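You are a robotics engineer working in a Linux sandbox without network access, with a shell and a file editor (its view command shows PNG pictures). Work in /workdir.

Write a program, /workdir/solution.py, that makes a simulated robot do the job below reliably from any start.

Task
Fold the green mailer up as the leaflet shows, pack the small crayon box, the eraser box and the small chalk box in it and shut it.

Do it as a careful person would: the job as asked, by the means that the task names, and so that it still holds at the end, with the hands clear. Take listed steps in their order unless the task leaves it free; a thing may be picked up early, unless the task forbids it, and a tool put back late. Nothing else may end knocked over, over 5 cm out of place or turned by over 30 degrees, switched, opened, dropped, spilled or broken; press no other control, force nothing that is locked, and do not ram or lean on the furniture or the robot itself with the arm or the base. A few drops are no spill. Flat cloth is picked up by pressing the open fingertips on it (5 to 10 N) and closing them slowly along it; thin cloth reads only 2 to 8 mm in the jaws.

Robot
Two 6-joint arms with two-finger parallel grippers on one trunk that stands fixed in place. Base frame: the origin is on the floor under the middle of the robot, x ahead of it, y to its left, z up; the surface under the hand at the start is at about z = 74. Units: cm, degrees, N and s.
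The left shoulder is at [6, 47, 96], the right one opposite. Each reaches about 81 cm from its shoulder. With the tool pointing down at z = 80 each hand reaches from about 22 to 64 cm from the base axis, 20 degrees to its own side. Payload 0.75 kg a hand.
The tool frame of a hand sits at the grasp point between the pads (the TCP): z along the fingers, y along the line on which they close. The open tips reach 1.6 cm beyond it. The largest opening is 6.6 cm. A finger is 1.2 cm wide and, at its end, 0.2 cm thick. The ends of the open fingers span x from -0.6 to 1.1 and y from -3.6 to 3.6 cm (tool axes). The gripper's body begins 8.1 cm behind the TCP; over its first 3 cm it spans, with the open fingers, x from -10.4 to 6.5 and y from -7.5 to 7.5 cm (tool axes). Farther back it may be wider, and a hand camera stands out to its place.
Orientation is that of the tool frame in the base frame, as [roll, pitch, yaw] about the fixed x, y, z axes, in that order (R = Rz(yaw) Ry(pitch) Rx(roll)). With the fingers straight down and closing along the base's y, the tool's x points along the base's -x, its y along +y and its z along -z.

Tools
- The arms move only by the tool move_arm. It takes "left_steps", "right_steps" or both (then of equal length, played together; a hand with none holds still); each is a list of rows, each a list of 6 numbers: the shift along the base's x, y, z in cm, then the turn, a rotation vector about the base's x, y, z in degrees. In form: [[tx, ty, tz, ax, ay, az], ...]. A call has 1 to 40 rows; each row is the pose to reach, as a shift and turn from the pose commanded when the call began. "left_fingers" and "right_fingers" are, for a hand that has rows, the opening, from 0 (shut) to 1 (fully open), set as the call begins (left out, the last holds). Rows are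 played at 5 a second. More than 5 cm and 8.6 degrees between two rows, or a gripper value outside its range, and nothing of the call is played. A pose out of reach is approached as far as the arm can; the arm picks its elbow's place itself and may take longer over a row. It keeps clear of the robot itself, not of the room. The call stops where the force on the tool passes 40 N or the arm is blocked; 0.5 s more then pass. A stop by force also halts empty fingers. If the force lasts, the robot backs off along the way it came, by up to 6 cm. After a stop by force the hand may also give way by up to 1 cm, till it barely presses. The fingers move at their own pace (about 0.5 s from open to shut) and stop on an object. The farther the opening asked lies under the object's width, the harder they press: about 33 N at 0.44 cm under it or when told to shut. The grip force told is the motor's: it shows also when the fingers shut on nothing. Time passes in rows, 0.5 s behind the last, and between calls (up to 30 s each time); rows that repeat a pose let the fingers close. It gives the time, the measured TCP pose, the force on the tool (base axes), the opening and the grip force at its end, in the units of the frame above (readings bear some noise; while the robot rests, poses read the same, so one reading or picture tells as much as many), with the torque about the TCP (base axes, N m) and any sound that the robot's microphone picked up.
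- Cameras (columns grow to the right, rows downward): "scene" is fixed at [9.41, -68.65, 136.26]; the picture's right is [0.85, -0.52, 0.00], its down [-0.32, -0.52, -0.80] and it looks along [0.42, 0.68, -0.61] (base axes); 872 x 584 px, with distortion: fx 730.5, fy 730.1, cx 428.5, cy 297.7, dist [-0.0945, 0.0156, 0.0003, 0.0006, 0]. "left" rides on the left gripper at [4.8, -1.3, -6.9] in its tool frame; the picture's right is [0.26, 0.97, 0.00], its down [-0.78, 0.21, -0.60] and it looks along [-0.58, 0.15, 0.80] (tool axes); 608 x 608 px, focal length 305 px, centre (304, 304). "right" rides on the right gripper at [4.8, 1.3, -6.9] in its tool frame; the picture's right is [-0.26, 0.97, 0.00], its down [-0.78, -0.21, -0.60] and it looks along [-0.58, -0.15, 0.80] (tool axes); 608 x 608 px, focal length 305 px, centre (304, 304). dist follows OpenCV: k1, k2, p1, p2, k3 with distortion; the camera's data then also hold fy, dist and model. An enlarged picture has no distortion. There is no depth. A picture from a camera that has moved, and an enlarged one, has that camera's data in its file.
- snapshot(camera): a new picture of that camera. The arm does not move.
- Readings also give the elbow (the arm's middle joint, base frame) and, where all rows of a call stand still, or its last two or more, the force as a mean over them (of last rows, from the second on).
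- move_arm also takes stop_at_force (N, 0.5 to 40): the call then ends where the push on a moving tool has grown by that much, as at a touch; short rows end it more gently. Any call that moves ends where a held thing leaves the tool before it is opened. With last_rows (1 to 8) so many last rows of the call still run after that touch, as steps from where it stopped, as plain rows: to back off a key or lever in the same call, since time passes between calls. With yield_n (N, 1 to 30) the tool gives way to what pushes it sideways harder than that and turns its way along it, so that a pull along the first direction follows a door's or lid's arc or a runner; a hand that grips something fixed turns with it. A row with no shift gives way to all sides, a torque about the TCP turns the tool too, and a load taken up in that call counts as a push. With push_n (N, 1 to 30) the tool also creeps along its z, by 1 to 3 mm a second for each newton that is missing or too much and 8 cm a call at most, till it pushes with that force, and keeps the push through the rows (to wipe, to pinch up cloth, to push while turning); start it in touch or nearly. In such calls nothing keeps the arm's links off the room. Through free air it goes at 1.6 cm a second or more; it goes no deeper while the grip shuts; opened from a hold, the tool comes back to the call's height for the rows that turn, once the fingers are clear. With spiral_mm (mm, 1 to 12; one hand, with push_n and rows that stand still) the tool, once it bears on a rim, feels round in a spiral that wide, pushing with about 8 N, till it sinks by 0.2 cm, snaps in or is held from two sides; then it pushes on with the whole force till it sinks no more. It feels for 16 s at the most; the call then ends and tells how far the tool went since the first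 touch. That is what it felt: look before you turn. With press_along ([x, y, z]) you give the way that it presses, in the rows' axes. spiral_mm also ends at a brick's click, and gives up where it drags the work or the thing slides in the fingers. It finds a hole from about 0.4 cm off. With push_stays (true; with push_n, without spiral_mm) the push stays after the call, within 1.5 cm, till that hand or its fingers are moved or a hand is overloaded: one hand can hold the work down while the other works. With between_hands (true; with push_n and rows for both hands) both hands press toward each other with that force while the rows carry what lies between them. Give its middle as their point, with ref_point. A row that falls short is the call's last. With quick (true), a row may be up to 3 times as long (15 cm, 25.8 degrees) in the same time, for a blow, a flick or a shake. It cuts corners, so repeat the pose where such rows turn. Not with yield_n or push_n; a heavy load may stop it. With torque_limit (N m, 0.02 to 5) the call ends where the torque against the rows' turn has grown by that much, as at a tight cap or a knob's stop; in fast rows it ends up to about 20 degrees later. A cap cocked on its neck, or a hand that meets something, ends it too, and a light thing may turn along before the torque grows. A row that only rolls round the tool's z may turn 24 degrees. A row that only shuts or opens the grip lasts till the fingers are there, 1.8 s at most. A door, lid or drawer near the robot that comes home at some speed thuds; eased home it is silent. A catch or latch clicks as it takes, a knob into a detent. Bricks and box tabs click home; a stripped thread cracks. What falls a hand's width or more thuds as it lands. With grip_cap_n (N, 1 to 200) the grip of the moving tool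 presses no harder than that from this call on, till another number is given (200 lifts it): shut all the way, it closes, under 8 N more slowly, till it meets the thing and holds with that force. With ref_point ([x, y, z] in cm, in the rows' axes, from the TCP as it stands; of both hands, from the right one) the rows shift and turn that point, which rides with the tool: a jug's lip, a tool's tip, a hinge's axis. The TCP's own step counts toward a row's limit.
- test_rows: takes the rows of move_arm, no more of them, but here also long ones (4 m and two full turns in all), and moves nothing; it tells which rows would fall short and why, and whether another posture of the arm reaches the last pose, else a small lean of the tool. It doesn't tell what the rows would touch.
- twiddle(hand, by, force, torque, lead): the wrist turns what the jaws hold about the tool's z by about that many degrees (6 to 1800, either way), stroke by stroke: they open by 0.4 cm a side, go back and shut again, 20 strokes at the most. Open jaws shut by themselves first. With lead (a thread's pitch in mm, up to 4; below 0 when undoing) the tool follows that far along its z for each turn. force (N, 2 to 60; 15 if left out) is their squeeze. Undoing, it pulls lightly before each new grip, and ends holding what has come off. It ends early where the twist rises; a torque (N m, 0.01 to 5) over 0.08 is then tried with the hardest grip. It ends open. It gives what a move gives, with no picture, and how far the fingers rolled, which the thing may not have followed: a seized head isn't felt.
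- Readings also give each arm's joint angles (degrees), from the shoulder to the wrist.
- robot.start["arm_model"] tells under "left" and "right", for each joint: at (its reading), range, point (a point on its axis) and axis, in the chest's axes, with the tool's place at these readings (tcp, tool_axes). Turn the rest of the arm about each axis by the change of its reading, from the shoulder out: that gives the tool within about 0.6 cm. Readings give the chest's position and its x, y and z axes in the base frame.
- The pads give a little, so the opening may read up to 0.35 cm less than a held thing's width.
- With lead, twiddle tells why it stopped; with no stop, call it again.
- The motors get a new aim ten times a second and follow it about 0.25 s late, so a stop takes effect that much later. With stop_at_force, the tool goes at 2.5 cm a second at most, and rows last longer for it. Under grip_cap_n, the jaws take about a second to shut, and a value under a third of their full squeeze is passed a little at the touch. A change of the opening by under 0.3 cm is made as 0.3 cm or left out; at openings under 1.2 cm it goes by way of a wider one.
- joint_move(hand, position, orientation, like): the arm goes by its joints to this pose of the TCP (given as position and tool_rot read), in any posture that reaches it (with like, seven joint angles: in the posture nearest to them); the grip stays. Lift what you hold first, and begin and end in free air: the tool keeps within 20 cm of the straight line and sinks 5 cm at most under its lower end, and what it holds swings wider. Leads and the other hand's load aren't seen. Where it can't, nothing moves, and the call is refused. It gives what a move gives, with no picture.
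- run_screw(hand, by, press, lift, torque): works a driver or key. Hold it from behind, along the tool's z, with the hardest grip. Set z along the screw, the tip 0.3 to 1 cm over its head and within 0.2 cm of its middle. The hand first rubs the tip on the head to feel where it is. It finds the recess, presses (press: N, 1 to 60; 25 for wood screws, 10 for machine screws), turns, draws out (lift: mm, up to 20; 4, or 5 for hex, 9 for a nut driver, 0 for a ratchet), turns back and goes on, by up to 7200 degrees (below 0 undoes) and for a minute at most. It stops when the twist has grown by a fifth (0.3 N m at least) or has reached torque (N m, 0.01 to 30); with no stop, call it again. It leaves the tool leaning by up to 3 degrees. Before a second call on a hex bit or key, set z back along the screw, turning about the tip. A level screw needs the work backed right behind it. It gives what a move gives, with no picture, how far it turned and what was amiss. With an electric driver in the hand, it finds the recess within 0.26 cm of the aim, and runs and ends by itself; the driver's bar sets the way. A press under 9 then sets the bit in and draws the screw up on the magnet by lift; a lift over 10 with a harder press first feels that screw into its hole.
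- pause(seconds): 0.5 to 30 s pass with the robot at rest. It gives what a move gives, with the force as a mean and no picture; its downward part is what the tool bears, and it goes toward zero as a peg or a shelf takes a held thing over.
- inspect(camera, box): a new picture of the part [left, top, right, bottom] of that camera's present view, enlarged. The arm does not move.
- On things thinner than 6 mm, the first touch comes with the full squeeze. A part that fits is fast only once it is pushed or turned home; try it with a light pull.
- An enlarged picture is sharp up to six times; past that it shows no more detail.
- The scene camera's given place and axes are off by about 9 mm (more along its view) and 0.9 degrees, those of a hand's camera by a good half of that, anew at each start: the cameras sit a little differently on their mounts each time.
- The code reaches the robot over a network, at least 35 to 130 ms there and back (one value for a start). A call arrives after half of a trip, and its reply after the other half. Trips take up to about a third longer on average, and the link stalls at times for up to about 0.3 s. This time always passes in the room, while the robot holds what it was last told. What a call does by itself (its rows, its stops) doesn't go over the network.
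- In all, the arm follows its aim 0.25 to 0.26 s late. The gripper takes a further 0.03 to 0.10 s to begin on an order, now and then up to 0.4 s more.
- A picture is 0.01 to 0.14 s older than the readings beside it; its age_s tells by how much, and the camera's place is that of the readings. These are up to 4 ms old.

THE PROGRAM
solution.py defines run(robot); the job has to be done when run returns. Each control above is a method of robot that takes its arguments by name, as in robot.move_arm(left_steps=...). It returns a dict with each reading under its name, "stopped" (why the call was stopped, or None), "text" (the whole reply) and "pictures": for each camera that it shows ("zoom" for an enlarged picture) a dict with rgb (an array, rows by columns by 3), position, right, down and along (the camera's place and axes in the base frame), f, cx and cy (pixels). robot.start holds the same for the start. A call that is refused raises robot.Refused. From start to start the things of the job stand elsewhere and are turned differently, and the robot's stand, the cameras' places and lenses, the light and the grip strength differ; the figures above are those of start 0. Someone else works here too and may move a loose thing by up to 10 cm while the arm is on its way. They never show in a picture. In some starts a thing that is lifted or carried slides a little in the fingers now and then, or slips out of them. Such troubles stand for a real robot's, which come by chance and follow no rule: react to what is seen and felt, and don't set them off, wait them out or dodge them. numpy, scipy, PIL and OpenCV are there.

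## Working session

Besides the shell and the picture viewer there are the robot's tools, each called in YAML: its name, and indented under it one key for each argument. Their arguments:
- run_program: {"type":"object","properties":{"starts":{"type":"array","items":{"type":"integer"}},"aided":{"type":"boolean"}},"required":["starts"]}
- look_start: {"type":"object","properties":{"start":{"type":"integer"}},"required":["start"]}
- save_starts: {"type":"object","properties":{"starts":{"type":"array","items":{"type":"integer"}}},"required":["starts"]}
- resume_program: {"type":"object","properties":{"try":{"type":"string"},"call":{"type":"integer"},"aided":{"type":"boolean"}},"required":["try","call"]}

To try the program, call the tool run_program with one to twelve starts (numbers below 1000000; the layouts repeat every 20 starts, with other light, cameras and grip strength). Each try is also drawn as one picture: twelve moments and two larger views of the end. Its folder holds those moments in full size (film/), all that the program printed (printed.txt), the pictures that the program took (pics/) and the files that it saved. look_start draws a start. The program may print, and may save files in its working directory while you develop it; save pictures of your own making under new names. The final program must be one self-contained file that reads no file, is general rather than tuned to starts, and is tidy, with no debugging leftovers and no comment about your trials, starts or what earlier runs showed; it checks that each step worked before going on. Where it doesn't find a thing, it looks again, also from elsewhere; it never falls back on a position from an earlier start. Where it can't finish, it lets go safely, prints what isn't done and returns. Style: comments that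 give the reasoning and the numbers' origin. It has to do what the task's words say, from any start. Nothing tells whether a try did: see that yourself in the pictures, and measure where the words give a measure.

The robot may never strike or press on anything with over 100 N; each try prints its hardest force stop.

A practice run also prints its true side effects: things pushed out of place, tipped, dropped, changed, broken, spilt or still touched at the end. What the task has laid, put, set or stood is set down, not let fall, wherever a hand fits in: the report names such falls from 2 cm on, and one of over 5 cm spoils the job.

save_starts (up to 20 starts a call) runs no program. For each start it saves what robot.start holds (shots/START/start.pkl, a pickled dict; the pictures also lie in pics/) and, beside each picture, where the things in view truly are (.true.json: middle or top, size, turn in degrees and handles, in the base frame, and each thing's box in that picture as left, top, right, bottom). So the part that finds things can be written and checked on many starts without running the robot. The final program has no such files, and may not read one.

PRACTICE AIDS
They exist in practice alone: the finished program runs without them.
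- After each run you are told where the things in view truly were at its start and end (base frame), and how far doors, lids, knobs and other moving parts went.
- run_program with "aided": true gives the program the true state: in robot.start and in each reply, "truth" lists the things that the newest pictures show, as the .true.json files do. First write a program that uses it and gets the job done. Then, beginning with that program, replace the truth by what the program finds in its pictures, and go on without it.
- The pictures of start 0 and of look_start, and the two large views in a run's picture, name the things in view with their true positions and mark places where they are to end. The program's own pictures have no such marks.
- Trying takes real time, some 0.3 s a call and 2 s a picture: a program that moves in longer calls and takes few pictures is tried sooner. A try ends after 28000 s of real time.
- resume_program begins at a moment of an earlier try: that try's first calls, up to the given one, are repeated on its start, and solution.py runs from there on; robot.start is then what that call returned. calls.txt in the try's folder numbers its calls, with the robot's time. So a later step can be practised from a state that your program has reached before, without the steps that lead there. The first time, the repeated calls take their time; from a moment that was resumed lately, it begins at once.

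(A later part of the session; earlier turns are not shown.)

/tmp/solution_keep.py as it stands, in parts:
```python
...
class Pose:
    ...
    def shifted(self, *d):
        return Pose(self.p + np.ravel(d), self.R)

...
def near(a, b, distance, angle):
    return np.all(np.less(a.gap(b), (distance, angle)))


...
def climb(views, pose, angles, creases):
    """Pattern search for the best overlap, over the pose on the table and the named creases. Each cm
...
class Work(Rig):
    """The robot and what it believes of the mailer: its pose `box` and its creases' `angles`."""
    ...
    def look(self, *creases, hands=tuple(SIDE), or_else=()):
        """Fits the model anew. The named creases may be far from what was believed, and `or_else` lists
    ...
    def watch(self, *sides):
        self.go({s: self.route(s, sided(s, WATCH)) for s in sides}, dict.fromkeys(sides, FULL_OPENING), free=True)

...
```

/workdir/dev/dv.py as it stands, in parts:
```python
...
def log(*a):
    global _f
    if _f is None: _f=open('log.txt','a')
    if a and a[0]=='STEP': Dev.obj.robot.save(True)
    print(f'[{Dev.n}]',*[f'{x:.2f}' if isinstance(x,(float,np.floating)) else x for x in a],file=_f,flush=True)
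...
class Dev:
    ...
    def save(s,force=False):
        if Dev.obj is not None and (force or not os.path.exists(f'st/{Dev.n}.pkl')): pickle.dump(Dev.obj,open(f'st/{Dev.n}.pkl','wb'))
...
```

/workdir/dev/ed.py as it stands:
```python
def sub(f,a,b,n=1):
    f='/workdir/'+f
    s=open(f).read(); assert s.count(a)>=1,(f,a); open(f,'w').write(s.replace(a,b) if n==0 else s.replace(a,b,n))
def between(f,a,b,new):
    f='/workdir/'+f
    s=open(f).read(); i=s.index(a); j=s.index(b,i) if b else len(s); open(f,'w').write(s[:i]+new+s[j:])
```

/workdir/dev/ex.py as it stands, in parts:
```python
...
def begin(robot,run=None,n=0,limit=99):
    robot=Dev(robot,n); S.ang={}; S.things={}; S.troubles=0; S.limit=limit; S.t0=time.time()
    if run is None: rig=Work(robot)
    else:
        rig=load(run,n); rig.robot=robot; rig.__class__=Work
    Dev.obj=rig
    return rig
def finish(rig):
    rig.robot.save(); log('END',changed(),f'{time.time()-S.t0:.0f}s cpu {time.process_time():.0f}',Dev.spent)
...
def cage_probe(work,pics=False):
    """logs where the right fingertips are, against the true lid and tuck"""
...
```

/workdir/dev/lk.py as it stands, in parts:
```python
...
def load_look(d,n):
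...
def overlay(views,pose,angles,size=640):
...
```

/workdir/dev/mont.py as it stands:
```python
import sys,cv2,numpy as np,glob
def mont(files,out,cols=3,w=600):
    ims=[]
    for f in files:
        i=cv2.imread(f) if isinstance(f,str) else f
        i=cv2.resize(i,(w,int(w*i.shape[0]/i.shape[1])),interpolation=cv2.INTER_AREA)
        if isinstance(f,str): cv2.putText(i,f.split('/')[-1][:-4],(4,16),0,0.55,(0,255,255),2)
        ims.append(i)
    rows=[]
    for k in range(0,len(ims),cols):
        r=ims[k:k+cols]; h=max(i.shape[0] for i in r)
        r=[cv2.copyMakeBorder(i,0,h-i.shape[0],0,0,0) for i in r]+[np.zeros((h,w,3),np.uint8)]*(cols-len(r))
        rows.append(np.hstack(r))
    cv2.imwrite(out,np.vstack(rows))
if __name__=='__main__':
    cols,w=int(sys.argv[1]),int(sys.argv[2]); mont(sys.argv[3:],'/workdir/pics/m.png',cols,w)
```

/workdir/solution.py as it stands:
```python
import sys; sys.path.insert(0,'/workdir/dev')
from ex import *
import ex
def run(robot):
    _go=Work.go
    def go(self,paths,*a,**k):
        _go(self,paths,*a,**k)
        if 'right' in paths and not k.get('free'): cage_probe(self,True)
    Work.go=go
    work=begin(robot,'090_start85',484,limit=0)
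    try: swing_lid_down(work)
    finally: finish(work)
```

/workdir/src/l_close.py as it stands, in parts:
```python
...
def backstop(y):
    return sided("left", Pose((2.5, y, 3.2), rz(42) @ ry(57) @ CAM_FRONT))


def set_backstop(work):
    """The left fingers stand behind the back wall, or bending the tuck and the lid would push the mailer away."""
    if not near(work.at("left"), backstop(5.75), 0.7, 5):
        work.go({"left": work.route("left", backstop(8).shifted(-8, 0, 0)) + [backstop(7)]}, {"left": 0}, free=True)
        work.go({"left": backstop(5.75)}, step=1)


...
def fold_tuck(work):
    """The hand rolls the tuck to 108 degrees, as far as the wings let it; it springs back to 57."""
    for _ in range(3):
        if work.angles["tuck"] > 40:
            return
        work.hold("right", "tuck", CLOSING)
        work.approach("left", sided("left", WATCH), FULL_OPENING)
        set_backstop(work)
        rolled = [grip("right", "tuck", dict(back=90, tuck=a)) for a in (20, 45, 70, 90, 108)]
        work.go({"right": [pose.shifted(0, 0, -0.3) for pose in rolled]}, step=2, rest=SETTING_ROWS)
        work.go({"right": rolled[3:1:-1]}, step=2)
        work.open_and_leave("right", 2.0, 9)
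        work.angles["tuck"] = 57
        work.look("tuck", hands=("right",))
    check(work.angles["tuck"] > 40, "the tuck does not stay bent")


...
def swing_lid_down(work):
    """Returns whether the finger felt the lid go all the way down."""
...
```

```bash
cd /workdir; python3 dev/mont.py 3 480 runs/091_start85/pics/{543,546,549,552,555,558,561,564,567}_zoom.png
```

```text
(no output)
```

View /workdir/pics/m.png

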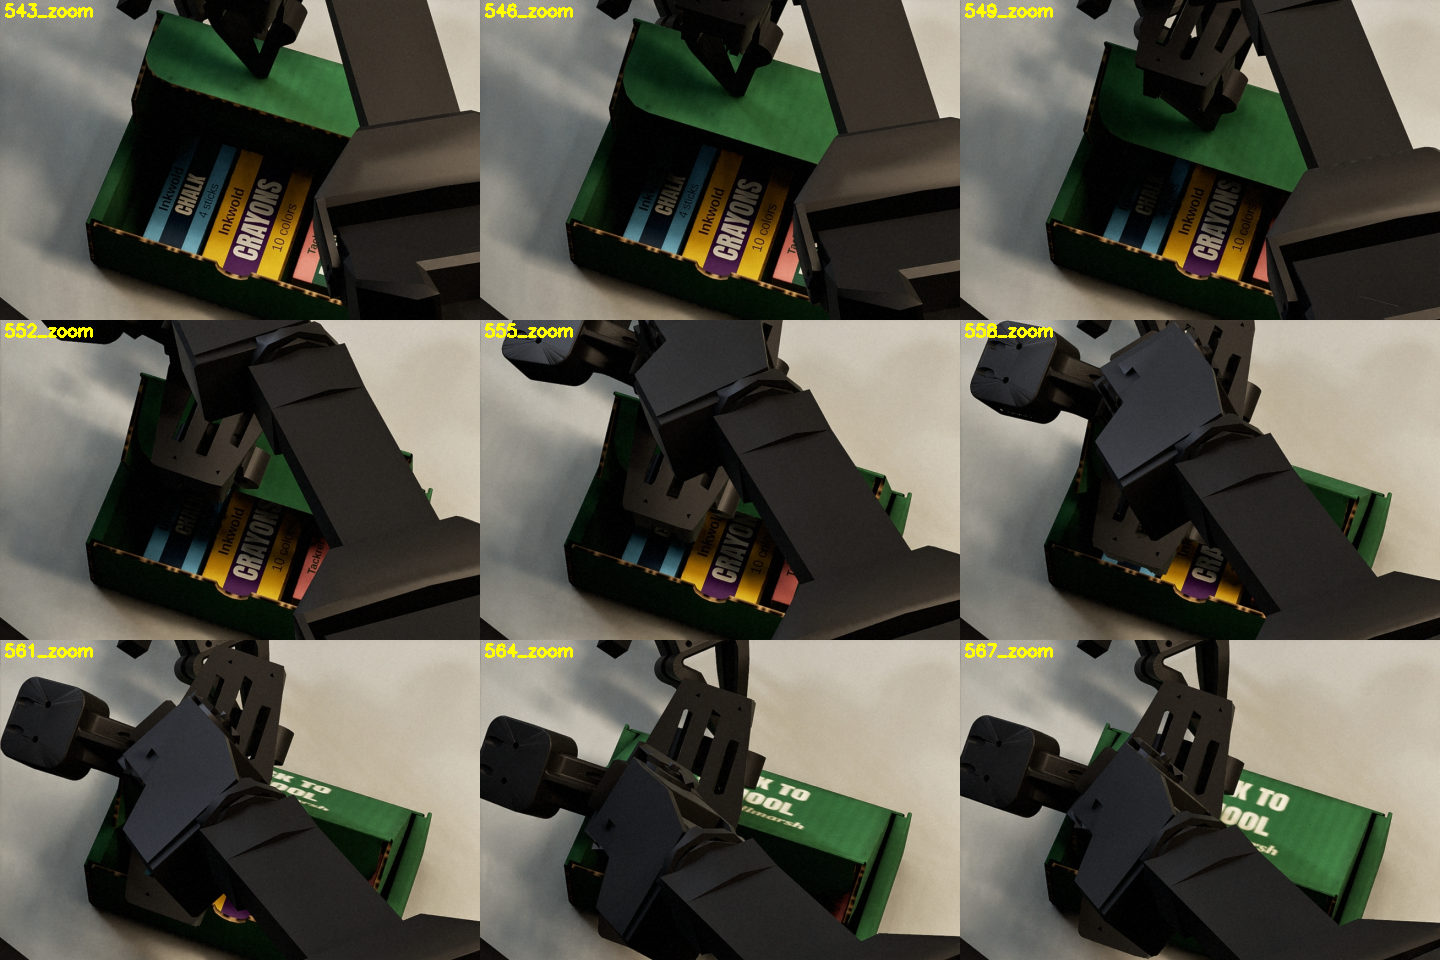

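```bash
cd /workdir; ls dev; ls runs/090_start85/pics | sed -n '1,400p' | awk -F_ '$1>=520 && $1<=545' | tr '\n' ' '; ls runs/090_start85/looks | tr '\n' ' '; grep -l "looks/" dev/*.py; sed -n 480,490p runs/090_start85/calls.txt
```

```text
__pycache__
allmap.py
build.py
cal1.py
cal2.py
cal_005_start17.pkl
cal_005_start2.pkl
col.py
dv.py
ed.py
ends.py
ex.py
fing.py
fing2.py
fit.py
harness_full.py
inside.py
kin.py
lag.py
lay.py
lg
lib0.py
lk.py
ls
model.py
mont.py
pic.py
py
rect.py
rect2.py
reg.py
shape.py
t_find.py
t_items.py
top.py
top2.py
vw.py
538_scene.json 538_scene.png 539_left.json 539_left.png 540_right.json 540_right.png 542_scene.json 542_scene.png 543_left.json 543_left.png 544_right.json 544_right.png 101.pkl 116.pkl 131.pkl 140.pkl 145.pkl 157.pkl 174.pkl 186.pkl 197.pkl 201.pkl 208.pkl 219.pkl 227.pkl 234.pkl 245.pkl 253.pkl 260.pkl 269.pkl 272.pkl 283.pkl 293.pkl 299.pkl 308.pkl 312.pkl 324.pkl 331.pkl 357.pkl 383.pkl 41.pkl 417.pkl 424.pkl 436.pkl 443.pkl 450.pkl 462.pkl 469.pkl 475.pkl 484.pkl 49.pkl 505.pkl 509.pkl 516.pkl 523.pkl 528.pkl 532.pkl 536.pkl 54.pkl 540.pkl 544.pkl 548.pkl 552.pkl 556.pkl 560.pkl 564.pkl 68.pkl 84.pkl 88.pkl 96.pkl dev/ex.py
dev/lk.py
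dev/reg.py
480 958.1 s move_arm
481 959.5 s move_arm
482 961.5 s move_arm
483 961.6 s snapshot
484 961.8 s snapshot
485 966.3 s move_arm
486 967.4 s move_arm
487 973.6 s move_arm
488 975.2 s move_arm
489 976.4 s move_arm
490 978.0 s move_arm
```

```bash
cd /workdir; cat dev/lk.py; ls runs/090_start85/pics | grep png | tr '\n' ' ' | cut -c1-1500; echo; ls runs/090_start74/pics | grep png | tr '\n' ' ' | cut -c1-1500
```

```text
"""replay a look: lk.py run start n -> overlay; green=found, red=against"""
from ex import *
import json
from PIL import Image
def picture(d,cam,k):
    """k-th picture taken (by call number)"""
    names=sorted(glob.glob(f'{d}/pics/*_{cam}.png'),key=lambda s:int(os.path.basename(s).split('_')[0]))
    return names
def load_look(d,n):
    L=pickle.load(open(f'{d}/looks/{n}.pkl','rb'))
    calls=[l.split() for l in open(f'{d}/texts.txt') if l.startswith('--- ')]
    snaps=[int(c[1]) for c in calls if c[2] in('snapshot','inspect')]
    files=sorted([f for f in glob.glob(f'{d}/pics/*.png') if not os.path.basename(f).startswith('000_')],key=lambda s:int(os.path.basename(s).split('_')[0]))[-len(snaps):]
    views=[]
    for k,(cam,pose) in L['cams']:
        f=files[snaps.index(k)]; assert cam in f,(f,cam)
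        p=json.load(open(f[:-3]+'json')); p['rgb']=np.array(Image.open(f).convert('RGB'))
        v=View(p); v.pose=pose; v.file=f; v.camera=cam; views.append(v)
    return L,views
def overlay(views,pose,angles,size=640):
    poses={n:pose@p for n,p in folded(angles).items()}; out=[]
    for v in views:
        panel,P,uv,normal,behind=contour(v,poses); off,found=seek_outline(v,uv,normal,3)
        wrong=(sample(v.vote,uv-4*normal)<0)|(sample(v.vote,uv+4*normal)>0)
        c=uv.mean(0); h=max(60,np.abs(uv-c).max()+15); k=size/(2*h)
        M=np.array([[k,0,size/2-k*c[0]],[0,k,size/2-k*c[1]]]); im=cv2.warpAffine(v.rgb,M,(size,size),flags=cv2.INTER_CUBIC)
        for (u,w),f,b,x in zip(uv@M[:,:2].T+M[:,2],found,np.isinf(behind),wrong):
            if b: cv2.circle(im,(int(u),int(w)),2,(0,255,255) if f else (255,0,0) if x else (255,255,0),-1)
        out.append(im)
    return out
if __name__=='__main__':
    d=glob.glob(f'/workdir/runs/{sys.argv[1]}_start{sys.argv[2]}')[0]; ims=[]
    for n in sys.argv[3:]:
        L,views=load_look(d,int(n)); ims+=overlay(views,*L['fit'],size=480)
    while len(ims)%3: ims.append(ims[0]*0)
    Image.fromarray(np.vstack([np.hstack(ims[i:i+3]) for i in range(0,len(ims),3)])).save('/workdir/pics/m.png')
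000_left.png 000_right.png 000_scene.png 002_scene.png 004_right.png 007_right.png 009_right.png 012_right.png 014_right.png 017_right.png 019_right.png 022_right.png 026_left.png 028_left.png 031_left.png 033_left.png 036_left.png 038_left.png 041_left.png 043_left.png 046_scene.png 049_scene.png 050_left.png 051_right.png 058_scene.png 059_left.png 060_right.png 064_scene.png 065_left.png 066_right.png 081_scene.png 082_left.png 083_right.png 101_scene.png 102_left.png 103_right.png 105_scene.png 106_left.png 107_right.png 114_scene.png 115_left.png 116_right.png 119_scene.png 120_left.png 121_right.png 136_scene.png 137_left.png 138_right.png 153_scene.png 154_left.png 155_right.png 163_scene.png 164_left.png 165_right.png 168_scene.png 169_left.png 170_right.png 181_scene.png 182_left.png 183_right.png 199_scene.png 200_left.png 201_right.png 212_scene.png 213_left.png 214_right.png 224_scene.png 225_left.png 226_right.png 228_scene.png 229_left.png 230_right.png 236_scene.png 237_left.png 248_scene.png 249_left.png 256_scene.png 257_left.png 258_right.png 264_scene.png 265_right.png 276_scene.png 277_right.png 283_scene.png 284_left.png 285_right.png 291_scene.png 292_right.png 300_scene.png 301_right.png 303_scene.png 304_right.png 314_scene.png 315_right.png 323_scene.png 324_left.png 325_right.png 330_scene.png 331_left.png 339_scene.png 340_left.png 343_scene.png 344_left.png 355_scene.png 356_left.png 362_scene.png 363_left.png 365_left.png 367_left.png 369_left.png

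000_left.png 000_right.png 000_scene.png 002_scene.png 004_left.png 008_right.png 012_right.png 015_right.png 017_right.png 020_right.png 022_right.png 025_right.png 027_right.png 030_right.png 034_left.png 036_left.png 039_left.png 041_left.png 044_left.png 046_left.png 049_left.png 051_left.png 054_scene.png 057_scene.png 058_left.png 059_right.png 066_scene.png 067_left.png 068_right.png 072_scene.png 073_left.png 074_right.png 087_scene.png 088_left.png 089_right.png 091_scene.png 092_left.png 093_right.png 100_scene.png 101_left.png 102_right.png 106_scene.png 107_left.png 108_right.png 124_scene.png 125_left.png 126_right.png 141_scene.png 142_left.png 143_right.png 145_scene.png 146_left.png 147_right.png 153_scene.png 154_left.png 155_right.png 158_scene.png 159_left.png 160_right.png 175_scene.png 176_left.png 177_right.png 185_scene.png 186_left.png 187_right.png 190_scene.png 191_left.png 192_right.png 203_scene.png 204_left.png 205_right.png 221_scene.png 222_left.png 223_right.png 234_scene.png 235_left.png 236_right.png 246_scene.png 247_left.png 248_right.png 250_scene.png 251_left.png 252_right.png 258_scene.png 259_left.png 270_scene.png 271_left.png 277_scene.png 278_left.png 279_right.png 285_scene.png 286_right.png 297_scene.png 298_right.png 304_scene.png 305_left.png 306_right.png 312_scene.png 313_right.png 321_scene.png 322_right.png 324_scene.png 325_right.png 335_scene.png 336_right.png 344_scene.png 345_left.png 346_right.png 351_scene.png 352_left.
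```

```bash
cd /workdir; cat > /tmp/a.py <<'EOF'
from lk import *
ims=[]
for s,n in ((85,484),(94,481),(96,500)):
    L,views=load_look(f'/workdir/runs/090_start{s}',n)
    t,tr=L['truth']; pose,ang_=L['fit']
    print(s,'fit',pose.p[:2],round(pose.yaw,1),{k:round(ang_[k],1) for k in ('back','lid','tuck')},'true',t['centre'][:2],t['yaw'],{k:tr[k] for k in ('back','lid','tuck')})
    for name,vs in (('scene',views[:1]),('hand',views[1:]),('both',views)):
        p,a=climb(vs,L['box'],L['angles'],L['creases'])
        f=Fit([copy(v) for v in vs],p,a,(0.6,0.6,0.01,0.01,0.01,2),(0.1,0.2),{k:6 if k in L['creases'] else 2 for k in a})
        print('  ',name,'climb',(p.p[:2]-t['centre'][:2]).round(2),'fit',(f.pose.p[:2]-t['centre'][:2]).round(2),round(f.pose.yaw-t['yaw'],1),f.support,len(f.against),{k:round(f.angles[k],1) for k in ('back','lid','tuck')})
    ims+=overlay(views,*L['fit'],size=480)
Image.fromarray(np.vstack([np.hstack(ims[0::2]),np.hstack(ims[1::2])])).save('/workdir/pics/m.png')
EOF
dev/py /tmp/a.py
```

```text
85 fit [ 34.   -10.35] -71.8 {'back': np.float64(94.6), 'lid': np.float64(-0.1), 'tuck': np.float64(61.1)} true [34.0, -10.4] -72.0 {'back': 90.4, 'lid': 1.6, 'tuck': 57.8}
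   scene climb [-1.01 -0.47] fit [-0.84 -0.32] 0.2 227 3 {'back': np.float64(91.2), 'lid': np.float64(0.3), 'tuck': np.float64(59.2)}
   hand climb [-1.01 -0.47] fit [0.06 0.07] 0.4 128 56 {'back': np.float64(94.2), 'lid': np.float64(1.3), 'tuck': np.float64(62.0)}
   both climb [-1.01 -0.47] fit [-0.    0.05] 0.2 330 79 {'back': np.float64(94.6), 'lid': np.float64(-0.1), 'tuck': np.float64(61.1)}
94 fit [34.43 -9.8 ] -73.7 {'back': np.float64(94.2), 'lid': np.float64(-0.6), 'tuck': np.float64(59.3)} true [33.6, -10.1] -73.0 {'back': 90.5, 'lid': 1.3, 'tuck': None}
   scene climb [ 0.04 -0.5 ] fit [ 0.13 -0.15] -1.2 90 1 {'back': np.float64(89.6), 'lid': np.float64(1.7), 'tuck': np.float64(58.8)}
   hand climb [ 0.04 -0.  ] fit [0.81 0.13] -0.5 211 54 {'back': np.float64(93.5), 'lid': np.float64(1.1), 'tuck': np.float64(64.8)}
   both climb [ 0.04 -0.  ] fit [0.83 0.3 ] -0.7 288 54 {'back': np.float64(94.2), 'lid': np.float64(-0.6), 'tuck': np.float64(59.3)}
96 fit [ 34.08 -10.33] -73.4 {'back': np.float64(91.0), 'lid': np.float64(1.1), 'tuck': np.float64(61.9)} true [33.6, -10.4] -73.0 {'back': 90.6, 'lid': 1.5, 'tuck': None}
   scene climb [-0.22 -0.43] fit [ 0.02 -0.16] -0.5 228 5 {'back': np.float64(90.1), 'lid': np.float64(1.7), 'tuck': np.float64(58.8)}
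   hand climb [-0.22 -0.43] fit [0.58 0.09] -0.1 169 60 {'back': np.float64(93.0), 'lid': np.float64(1.8), 'tuck': np.float64(57.3)}
   both climb [-0.22 -0.43] fit [0.48 0.07] -0.4 356 80 {'back': np.float64(91.0), 'lid': np.float64(1.1), 'tuck': np.float64(61.9)}
```

View /workdir/pics/m.png

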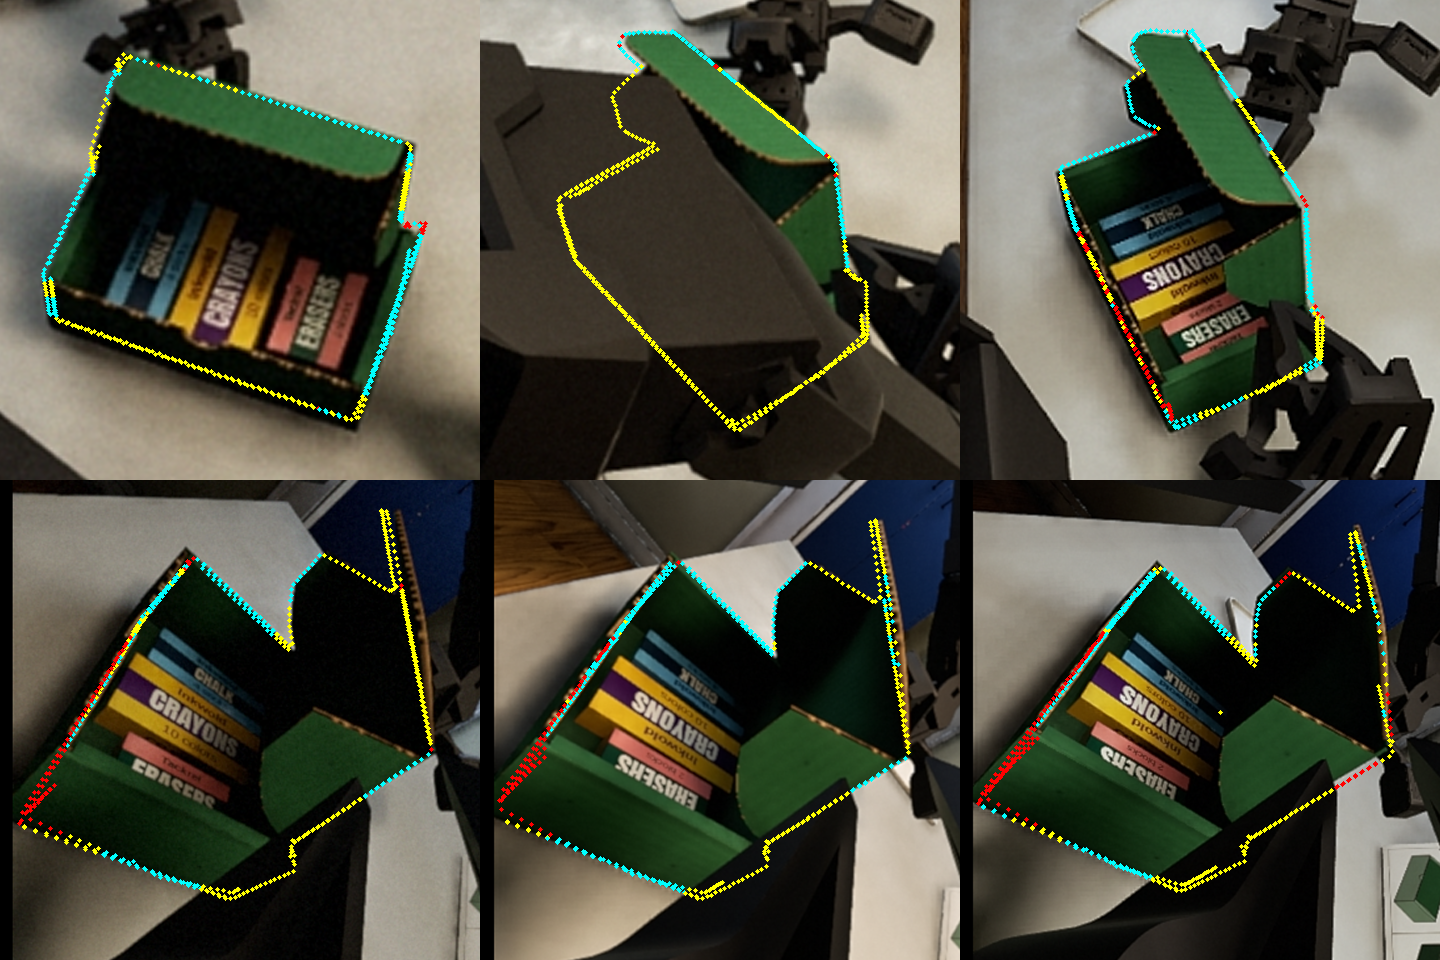

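```bash
cd /workdir; cat > /tmp/e.py <<'EOF'
from ed import *
sub('src/l_close.py','''    if not near(work.at("left"), backstop(5.75), 0.7, 5):''','''    if not near(work.at("left"), backstop(5.5), 1.5, 10):''')
sub('src/l_close.py','''        work.angles["tuck"] = 57
        work.look("tuck", hands=("right",))''','''        work.angles["tuck"] = 57
        work.watch("right")
        work.look("tuck", hands=("right",))''')
EOF
dev/py /tmp/e.py
cat > dev/h_cage.py <<'EOF'
import sys; sys.path.insert(0,'/workdir/dev')
from ex import *
import ex
DY,DZ=0.0,0.0
def run(robot):
    work=begin(robot,'090_start85',484,limit=0)
    work.watch("right"); work.look("tuck",hands=("right",))
    _go=Work.go
    def go(self,paths,*a,**k):
        if 'right' in paths and not k.get('free') and k.get('step')==1:
            p=paths['right']; paths={'right':[q.shifted(0,DY,DZ) for q in (p if isinstance(p,list) else [p])]}
        _go(self,paths,*a,**k)
        if 'right' in paths and not k.get('free'): cage_probe(self)
    Work.go=go
    try: log('home',swing_lid_down(work))
    finally: finish(work)
EOF
cp dev/h_cage.py solution.py
```

```text
(no output)
```

resume_program:
  try: "090_start85"
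  call: 484
  aided: true

```text
start 85: the program ran to its end; ended at 1000 s after 17 calls; force stops 0; side effects: none; picture: runs/092_start85/film.png
truly, at the start (base frame, cm): green mailer middle [39.0, -13.7, 74.1], turned -60.0 degrees; small crayon box middle [53.8, 33.5, 75.2], turned -33.0 degrees; green mailer inside top [39.3, -13.5, 74.3], turned -60.0 degrees; eraser box middle [48.7, 26.5, 75.2], turned -33.0 degrees; small chalk box middle [44.0, 20.1, 75.2], turned -33.0 degrees; green mailer front wall middle [32.1, -17.7, 74.1], turned to 0.0 degrees (shut 90.0, open 0.0); green mailer left outer wall middle [32.8, -3.1, 74.1], turned to -0.0 degrees (shut 90.0, open 0.0); green mailer left front ear middle [26.5, -8.0, 74.1], turned to -0.0 degrees (shut 90.0, open 0.0); green mailer left wall top middle [31.1, -0.3, 74.1], turned to -0.0 degrees (shut 90.0, open 0.0); green mailer back wall middle [45.9, -9.6, 74.1], turned to -0.0 degrees (shut 90.0, open 0.0); green mailer left back ear middle [40.1, 0.0, 74.1], turned to 0.0 degrees (shut 90.0, open 0.0); green mailer left inner wall middle [29.5, 2.4, 74.1], turned to -0.0 degrees (shut 90.0, open 0.0); supply tray middle [48.7, 26.5, 74.5], turned -36.0 degrees; green mailer right front ear middle [37.8, -27.4, 74.1], turned to -0.0 degrees (shut 90.0, open 0.0); green mailer right outer wall middle [45.2, -24.2, 74.1], turned to -0.0 degrees (shut 90.0, open 0.0); green mailer lid middle [52.7, -5.6, 74.1], turned to -0.0 degrees (shut 90.0, open 0.0)
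truly, at the end (base frame, cm): small chalk box middle [33.1, -5.5, 75.1], turned 19.0 degrees; green mailer lid middle [34.1, -10.4, 79.7], turned to 91.5 degrees (shut 90.0, open 0.0); green mailer left wall top middle [31.2, -1.8, 79.9], turned to 93.7 degrees (shut 90.0, open 0.0); green mailer front wall middle [29.2, -12.1, 77.0], turned to 89.2 degrees (shut 90.0, open 0.0); green mailer tuck flap middle [29.4, -12.0, 76.9], turned to 88.1 degrees (shut 90.0, open 0.0); green mailer left lid wing middle [31.5, -2.6, 77.6], turned to 91.4 degrees (shut 90.0, open 0.0); green mailer right wall top middle [37.0, -18.9, 79.9], turned to 93.4 degrees (shut 90.0, open 0.0); green mailer back wall middle [38.9, -8.7, 77.1], turned to 91.2 degrees (shut 90.0, open 0.0); green mailer left inner wall middle [31.3, -2.2, 77.1], turned to 85.6 degrees (shut 90.0, open 0.0); green mailer left outer wall middle [31.1, -1.5, 77.1], turned to 89.5 degrees (shut 90.0, open 0.0); green mailer right lid wing middle [36.8, -18.0, 77.6], turned to 93.2 degrees (shut 90.0, open 0.0); green mailer left back ear middle [33.9, -0.9, 76.9], turned to 89.5 degrees (shut 90.0, open 0.0); green mailer right inner wall middle [36.8, -18.6, 77.1], turned to 85.8 degrees (shut 90.0, open 0.0); green mailer right outer wall middle [37.1, -19.2, 77.1], turned to 89.5 degrees (shut 90.0, open 0.0); supply tray middle [48.7, 26.5, 74.5], turned -36.0 degrees
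truly, parts that move: green mailer front wall turns from 90 (shut) to 0 (open) degrees: 0 at the start, 0 to 89.8 on the way, 89.2 at the end; green mailer left outer wall turns from 90 (shut) to 0 (open) degrees: -0 at the start, -0 to 89.5 on the way, 89.5 at the end; green mailer left front ear turns from 90 (shut) to 0 (open) degrees: -0 at the start, -0 to 89.4 on the way, 89.4 at the end; green mailer left wall top turns from 90 (shut) to 0 (open) degrees: -0 at the start, -0 to 93.8 on the way, 93.7 at the end; green mailer back wall turns from 90 (shut) to 0 (open) degrees: -0 at the start, -0 to 91.3 on the way, 91.2 at the end; green mailer left back ear turns from 90 (shut) to 0 (open) degrees: 0 at the start, 0 to 89.5 on the way, 89.5 at the end; green mailer left inner wall turns from 90 (shut) to 0 (open) degrees: -0 at the start, -0 to 85.6 on the way, 85.6 at the end; green mailer right front ear turns from 90 (shut) to 0 (open) degrees: -0 at the start, -0 to -0 on the way, -0 at the end
```

```bash
cd /workdir; dev/lg 260
```

```text
092_start85
[485] watch:103 front=90 back=90 tuck=58 earBL=89 outerL=90 topL=94 innerL=86 wingL=91 innerR=86 wingR=93 mailer(34.0,-10.4,74.1,-72,0)
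[487] LOOK run:7 2 378 0.91 moved [0.2 -0.6] 0 off [-0.55 -0.31] 0.2 {'tuck': (59, 58), 'topL': (83, 94), 'innerL': (93, 86)}
[488] come_from_above:104 earFL=89
[489] swing_lid_down:115 r e[0.1 0 -0.2] F[-1 3 2] w4.3 tuck=88
[489] probe {'back': 90.4, 'lid': 2.5, 'tuck': 88.2} wings 91.40 93.20 lidfinger [-0.74 -0.96 0.03] tuckfinger [-0.79 4.05 0.13] true box in believed [-0.12 0.62] 0.8
[490] swing_lid_down:117 r e[0.1 0.1 -0.1] F[-2 4 4] w4.32 lid=8 tuck=105
[490] probe {'back': 90.4, 'lid': 7.5, 'tuck': 105.4} wings 91.40 93.20 lidfinger [-0.76 -2.24 0.03] tuckfinger [-0.81 4.01 -0.17] true box in believed [-0.12 0.62] 0.8
[491] swing_lid_down:117 r e[0 0.2 -0.1] F[-4 5 4] w4.32 lid=12 tuck=115
[491] probe {'back': 91.3, 'lid': 12.2, 'tuck': 114.8} wings 91.40 93.20 lidfinger [-0.79 -3.03 0.8] tuckfinger [-0.88 4.97 -0.39] true box in believed [-0.12 0.62] 0.8
[492] swing_lid_down:117 r e[0.1 0.4 0.1] F[-3 3 4] w4.26 lid=26 tuck=118
[492] probe {'back': 91.3, 'lid': 25.6, 'tuck': 117.7} wings 91.40 93.20 lidfinger [-0.81 -3.23 0.77] tuckfinger [-0.82 4.79 -0.57] true box in believed [-0.12 0.62] -0.2
[493] swing_lid_down:117 r e[0 0.4 0.1] F[-1 3 4] w4.28 lid=34
[493] probe {'back': 91.3, 'lid': 33.6, 'tuck': 118.5} wings 91.40 93.20 lidfinger [-0.84 -3.32 0.71] tuckfinger [-0.85 4.68 -0.62] true box in believed [-0.12 0.62] -0.2
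[494] swing_lid_down:117 r e[0 0.3 0] F[-2 3 5] w4.28 lid=42
[494] probe {'back': 91.3, 'lid': 41.9, 'tuck': 118.2} wings 91.40 93.20 lidfinger [-0.85 -3.33 0.63] tuckfinger [-0.86 4.46 -0.66] true box in believed [-0.12 0.62] -0.2
[495] swing_lid_down:117 r e[0 0.3 -0.1] F[-1 0 3] w4.28 lid=51
[495] probe {'back': 91.3, 'lid': 50.7, 'tuck': 118.0} wings 91.40 93.20 lidfinger [-0.88 -3.39 0.52] tuckfinger [-0.89 4.19 -0.68] true box in believed [-0.12 0.62] -0.2
[496] swing_lid_down:117 r e[-0.1 0.2 -0.1] F[0 2 4] w4.28 lid=59
[496] probe {'back': 91.3, 'lid': 58.6, 'tuck': 117.1} wings 91.40 93.20 lidfinger [-0.92 -3.32 0.45] tuckfinger [-0.94 3.99 -0.71] true box in believed [-0.12 0.62] -0.2
[497] swing_lid_down:123 r e[-0.1 0 -0.5] F[3 -5 5] w4.28 lid=74 tuck=108
[497] probe {'back': 91.3, 'lid': 74.0, 'tuck': 108.4} wings 91.40 93.20 lidfinger [-0.96 -3.4 0.27] tuckfinger [-0.96 2.68 -0.69] true box in believed [-0.12 0.62] -0.2
[498] swing_lid_down:128 r e[0 0.4 -0.3] F[2 -4 5] w4.76 lid=91 tuck=88
[498] probe {'back': 91.3, 'lid': 91.3, 'tuck': 88.2} wings 91.40 93.20 lidfinger [-0.94 -3.54 0.06] tuckfinger [-1.01 -1.46 -0.91] true box in believed [-0.09 0.72] 0.8
[499] swing_lid_down:133 r e[0 0.5 0.4] F[0 -1 18] w4.64 
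[499] probe {'back': 91.2, 'lid': 91.5, 'tuck': 88.0} wings 91.40 93.20 lidfinger [-0.97 -3.58 0.08] tuckfinger [-1.02 -1.41 -0.76] true box in believed [-0.09 0.72] 0.8
[499] press -0.31
[501] clear_backstop:60 topR=93
[501] home True
[501] END 70s cpu 1 {'move_arm': array([15 , 67.26]), 'snapshot': array([2 , 2.59])}
```

```bash
cd /workdir; sed 's/^DY,DZ=.*/DY,DZ=-0.6,0.5/' dev/h_cage.py > solution.py
```

```text
(no output)
```

resume_program:
  try: "090_start85"
  call: 484
  aided: true

```text
start 85: the program ran to its end; ended at 1001 s after 17 calls; force stops 0; side effects: none; picture: runs/093_start85/film.png
truly, at the start (base frame, cm): green mailer middle [39.0, -13.7, 74.1], turned -60.0 degrees; small crayon box middle [53.8, 33.5, 75.2], turned -33.0 degrees; green mailer inside top [39.3, -13.5, 74.3], turned -60.0 degrees; eraser box middle [48.7, 26.5, 75.2], turned -33.0 degrees; small chalk box middle [44.0, 20.1, 75.2], turned -33.0 degrees; green mailer front wall middle [32.1, -17.7, 74.1], turned to 0.0 degrees (shut 90.0, open 0.0); green mailer left outer wall middle [32.8, -3.1, 74.1], turned to -0.0 degrees (shut 90.0, open 0.0); green mailer left front ear middle [26.5, -8.0, 74.1], turned to -0.0 degrees (shut 90.0, open 0.0); green mailer left wall top middle [31.1, -0.3, 74.1], turned to -0.0 degrees (shut 90.0, open 0.0); green mailer back wall middle [45.9, -9.6, 74.1], turned to -0.0 degrees (shut 90.0, open 0.0); green mailer left back ear middle [40.1, 0.0, 74.1], turned to 0.0 degrees (shut 90.0, open 0.0); green mailer left inner wall middle [29.5, 2.4, 74.1], turned to -0.0 degrees (shut 90.0, open 0.0); supply tray middle [48.7, 26.5, 74.5], turned -36.0 degrees; green mailer right front ear middle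 [37.8, -27.4, 74.1], turned to -0.0 degrees (shut 90.0, open 0.0); green mailer right outer wall middle [45.2, -24.2, 74.1], turned to -0.0 degrees (shut 90.0, open 0.0); green mailer lid middle [52.7, -5.6, 74.1], turned to -0.0 degrees (shut 90.0, open 0.0)
truly, at the end (base frame, cm): small chalk box middle [32.3, -5.9, 75.1], turned 20.0 degrees; green mailer tuck flap middle [28.5, -12.6, 85.6], turned to 49.3 degrees (shut 90.0, open 0.0); green mailer lid middle [34.5, -10.4, 83.1], turned to 50.3 degrees (shut 90.0, open 0.0); green mailer left lid wing middle [30.4, -3.2, 81.4], turned to 91.4 degrees (shut 90.0, open 0.0); green mailer right lid wing middle [36.1, -18.4, 81.4], turned to 93.2 degrees (shut 90.0, open 0.0); green mailer left wall top middle [30.3, -2.3, 79.9], turned to 93.0 degrees (shut 90.0, open 0.0); green mailer front wall middle [28.7, -12.5, 77.0], turned to 90.9 degrees (shut 90.0, open 0.0); green mailer right wall top middle [36.6, -19.2, 79.9], turned to 92.7 degrees (shut 90.0, open 0.0); green mailer back wall middle [38.2, -9.0, 77.1], turned to 91.3 degrees (shut 90.0, open 0.0); green mailer left inner wall middle [30.4, -2.7, 77.1], turned to 86.2 degrees (shut 90.0, open 0.0); green mailer left outer wall middle [30.1, -2.0, 77.1], turned to 89.5 degrees (shut 90.0, open 0.0); green mailer left back ear middle [32.9, -1.3, 76.9], turned to 89.5 degrees (shut 90.0, open 0.0); green mailer right outer wall middle [36.7, -19.5, 77.1], turned to 89.5 degrees (shut 90.0, open 0.0); supply tray middle [48.7, 26.5, 74.5], turned -36.0 degrees
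truly, parts that move: green mailer front wall turns from 90 (shut) to 0 (open) degrees: 0 at the start, 0 to 91.3 on the way, 90.9 at the end; green mailer left outer wall turns from 90 (shut) to 0 (open) degrees: -0 at the start, -0 to 89.5 on the way, 89.5 at the end; green mailer left front ear turns from 90 (shut) to 0 (open) degrees: -0 at the start, -0 to 89.5 on the way, 89.5 at the end; green mailer left wall top turns from 90 (shut) to 0 (open) degrees: -0 at the start, -0 to 93.8 on the way, 93 at the end; green mailer back wall turns from 90 (shut) to 0 (open) degrees: -0 at the start, -0 to 91.3 on the way, 91.3 at the end; green mailer left back ear turns from 90 (shut) to 0 (open) degrees: 0 at the start, 0 to 89.5 on the way, 89.5 at the end; green mailer left inner wall turns from 90 (shut) to 0 (open) degrees: -0 at the start, -0 to 86.2 on the way, 86.2 at the end; green mailer right front ear turns from 90 (shut) to 0 (open) degrees: -0 at the start, -0 to -0 on the way, -0 at the end
```

```bash
cd /workdir; dev/lg 260 | grep -v probe | tail -16; sed 's/^DY,DZ=.*/DY,DZ=0.8,0.0/' dev/h_cage.py > solution.py
```

```text
[489] swing_lid_down:115 r e[0.1 0.1 -0.2] F[-2 6 3] w4.32 lid=3 tuck=81
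[490] swing_lid_down:117 r e[0.1 0.1 -0.3] F[-3 5 4] w4.32 lid=7 tuck=97
[491] swing_lid_down:117 r e[0.1 0.3 -0.1] F[-3 5 4] w4.3 lid=16 tuck=104
[492] swing_lid_down:117 r e[0.1 0.3 -0.1] F[-3 2 3] w4.32 lid=30
[493] swing_lid_down:117 r e[0.1 0.3 -0.1] F[-1 3 3] w4.36 lid=37
[494] swing_lid_down:117 r e[0 0.2 -0.1] F[-2 3 5] w4.36 lid=44
[495] swing_lid_down:117 r e[0 0.1 -0.3] F[-3 2 2] w4.36 lid=53
[496] swing_lid_down:117 r e[-0.1 0.1 -0.2] F[1 0 5] w4.38 lid=59
[497] swing_lid_down:123 r e[-0.2 0.6 0.7] F[6 -9 16] w4.46 
[498] swing_lid_down:128 r e[0 0.4 -0.1] F[2 -4 6] w4.76 lid=85 tuck=55 mailer(33.8,-10.6,74.1,-70,0)
[499] swing_lid_down:133 r e[0 0.4 0.4] F[1 -1 18] w4.64 tuck=47
[499] press 0.19
[500] swing_lid_down:138 lid=50 tuck=49 mailer(33.4,-10.7,74.1,-69,0)
[501] clear_backstop:60 topR=93
[501] home True
[501] END 81s cpu 1 {'move_arm': array([15 , 77.52]), 'snapshot': array([2 , 2.94])}
```

resume_program:
  try: "090_start85"
  call: 484
  aided: true

```text
start 85: the program ran to its end; ended at 1002 s after 18 calls; force stops 0; side effects: none; picture: runs/094_start85/film.png
truly, at the start (base frame, cm): green mailer middle [39.0, -13.7, 74.1], turned -60.0 degrees; small crayon box middle [53.8, 33.5, 75.2], turned -33.0 degrees; green mailer inside top [39.3, -13.5, 74.3], turned -60.0 degrees; eraser box middle [48.7, 26.5, 75.2], turned -33.0 degrees; small chalk box middle [44.0, 20.1, 75.2], turned -33.0 degrees; green mailer front wall middle [32.1, -17.7, 74.1], turned to 0.0 degrees (shut 90.0, open 0.0); green mailer left outer wall middle [32.8, -3.1, 74.1], turned to -0.0 degrees (shut 90.0, open 0.0); green mailer left front ear middle [26.5, -8.0, 74.1], turned to -0.0 degrees (shut 90.0, open 0.0); green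 mailer left wall top middle [31.1, -0.3, 74.1], turned to -0.0 degrees (shut 90.0, open 0.0); green mailer back wall middle [45.9, -9.6, 74.1], turned to -0.0 degrees (shut 90.0, open 0.0); green mailer left back ear middle [40.1, 0.0, 74.1], turned to 0.0 degrees (shut 90.0, open 0.0); green mailer left inner wall middle [29.5, 2.4, 74.1], turned to -0.0 degrees (shut 90.0, open 0.0); supply tray middle [48.7, 26.5, 74.5], turned -36.0 degrees; green mailer right front ear middle [37.8, -27.4, 74.1], turned to -0.0 degrees (shut 90.0, open 0.0); green mailer right outer wall middle [45.2, -24.2, 74.1], turned to -0.0 degrees (shut 90.0, open 0.0); green mailer lid middle [52.7, -5.6, 74.1], turned to -0.0 degrees (shut 90.0, open 0.0)
truly, at the end (base frame, cm): small chalk box middle [33.2, -5.6, 75.1], turned 19.0 degrees; green mailer lid middle [34.3, -10.5, 79.7], turned to 91.3 degrees (shut 90.0, open 0.0); green mailer left wall top middle [31.3, -2.0, 79.9], turned to 93.5 degrees (shut 90.0, open 0.0); green mailer front wall middle [29.3, -12.2, 77.0], turned to 89.1 degrees (shut 90.0, open 0.0); green mailer tuck flap middle [29.6, -12.1, 76.9], turned to 88.2 degrees (shut 90.0, open 0.0); green mailer left lid wing middle [31.7, -2.8, 77.6], turned to 91.4 degrees (shut 90.0, open 0.0); green mailer right wall top middle [37.2, -19.0, 79.9], turned to 93.2 degrees (shut 90.0, open 0.0); green mailer back wall middle [39.1, -8.8, 77.1], turned to 91.3 degrees (shut 90.0, open 0.0); green mailer left inner wall middle [31.4, -2.3, 77.1], turned to 85.8 degrees (shut 90.0, open 0.0); green mailer left outer wall middle [31.2, -1.7, 77.1], turned to 89.5 degrees (shut 90.0, open 0.0); green mailer right lid wing middle [37.0, -18.1, 77.6], turned to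 93.2 degrees (shut 90.0, open 0.0); green mailer left back ear middle [34.0, -1.0, 76.9], turned to 89.5 degrees (shut 90.0, open 0.0); green mailer right inner wall middle [37.1, -18.6, 77.1], turned to 86.1 degrees (shut 90.0, open 0.0); green mailer right outer wall middle [37.3, -19.3, 77.1], turned to 89.5 degrees (shut 90.0, open 0.0); supply tray middle [48.7, 26.5, 74.5], turned -36.0 degrees
truly, parts that move: green mailer front wall turns from 90 (shut) to 0 (open) degrees: 0 at the start, 0 to 89.8 on the way, 89.1 at the end; green mailer left outer wall turns from 90 (shut) to 0 (open) degrees: -0 at the start, -0 to 89.5 on the way, 89.5 at the end; green mailer left front ear turns from 90 (shut) to 0 (open) degrees: -0 at the start, -0 to 89.4 on the way, 89.4 at the end; green mailer left wall top turns from 90 (shut) to 0 (open) degrees: -0 at the start, -0 to 93.8 on the way, 93.5 at the end; green mailer back wall turns from 90 (shut) to 0 (open) degrees: -0 at the start, -0 to 91.3 on the way, 91.3 at the end; green mailer left back ear turns from 90 (shut) to 0 (open) degrees: 0 at the start, 0 to 89.5 on the way, 89.5 at the end; green mailer left inner wall turns from 90 (shut) to 0 (open) degrees: -0 at the start, -0 to 85.8 on the way, 85.8 at the end; green mailer right front ear turns from 90 (shut) to 0 (open) degrees: -0 at the start, -0 to -0 on the way, -0 at the end
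```

```bash
cd /workdir; dev/lg 260 | grep -v probe | tail -16
```

```text
[489] swing_lid_down:115 r e[0.2 0.2 0] F[-3 6 4] w4.32 tuck=83
[490] swing_lid_down:117 r e[0.2 0.3 0.2] F[-3 4 6] w4.32 lid=7 tuck=106
[491] swing_lid_down:117 r e[0 0.1 -0.1] F[-4 5 3] w4.3 tuck=120
[492] swing_lid_down:117 r e[0.1 0.5 0.1] F[-3 5 4] w4.32 lid=17 tuck=125
[493] swing_lid_down:117 r e[0.1 0.5 0.1] F[-2 4 3] w4.34 lid=26
[494] swing_lid_down:117 r e[0 0.4 0.2] F[-1 4 4] w4.36 lid=34 topR=94
[495] swing_lid_down:117 r e[0 0.4 0.1] F[-2 2 3] w4.36 lid=42 tuck=128
[496] swing_lid_down:117 r e[0 0.4 0.2] F[0 1 5] w4.38 lid=50
[497] swing_lid_down:123 r e[-0.1 0.2 -0.1] F[3 -5 7] w4.38 lid=66 tuck=126
[498] swing_lid_down:128 r e[-0.1 1.4 1.6] F[4 -6 21] w5.34 lid=74 tuck=103 mailer(34.0,-10.4,74.8,-72,7)
[499] swing_lid_down:133 r e[0.1 0.9 0.4] F[-1 2 14] w4.7 lid=91 tuck=91 mailer(34.3,-10.5,74.1,-71,0)
[500] swing_lid_down:133 r e[0.1 0.9 0.7] F[0 1 17] w4.64 
[500] press -0.29
[501] swing_lid_down:138 tuck=88
[502] home True
[502] END 97s cpu 1 {'move_arm': array([16 , 92.49]), 'snapshot': array([2 , 3.42])}
```

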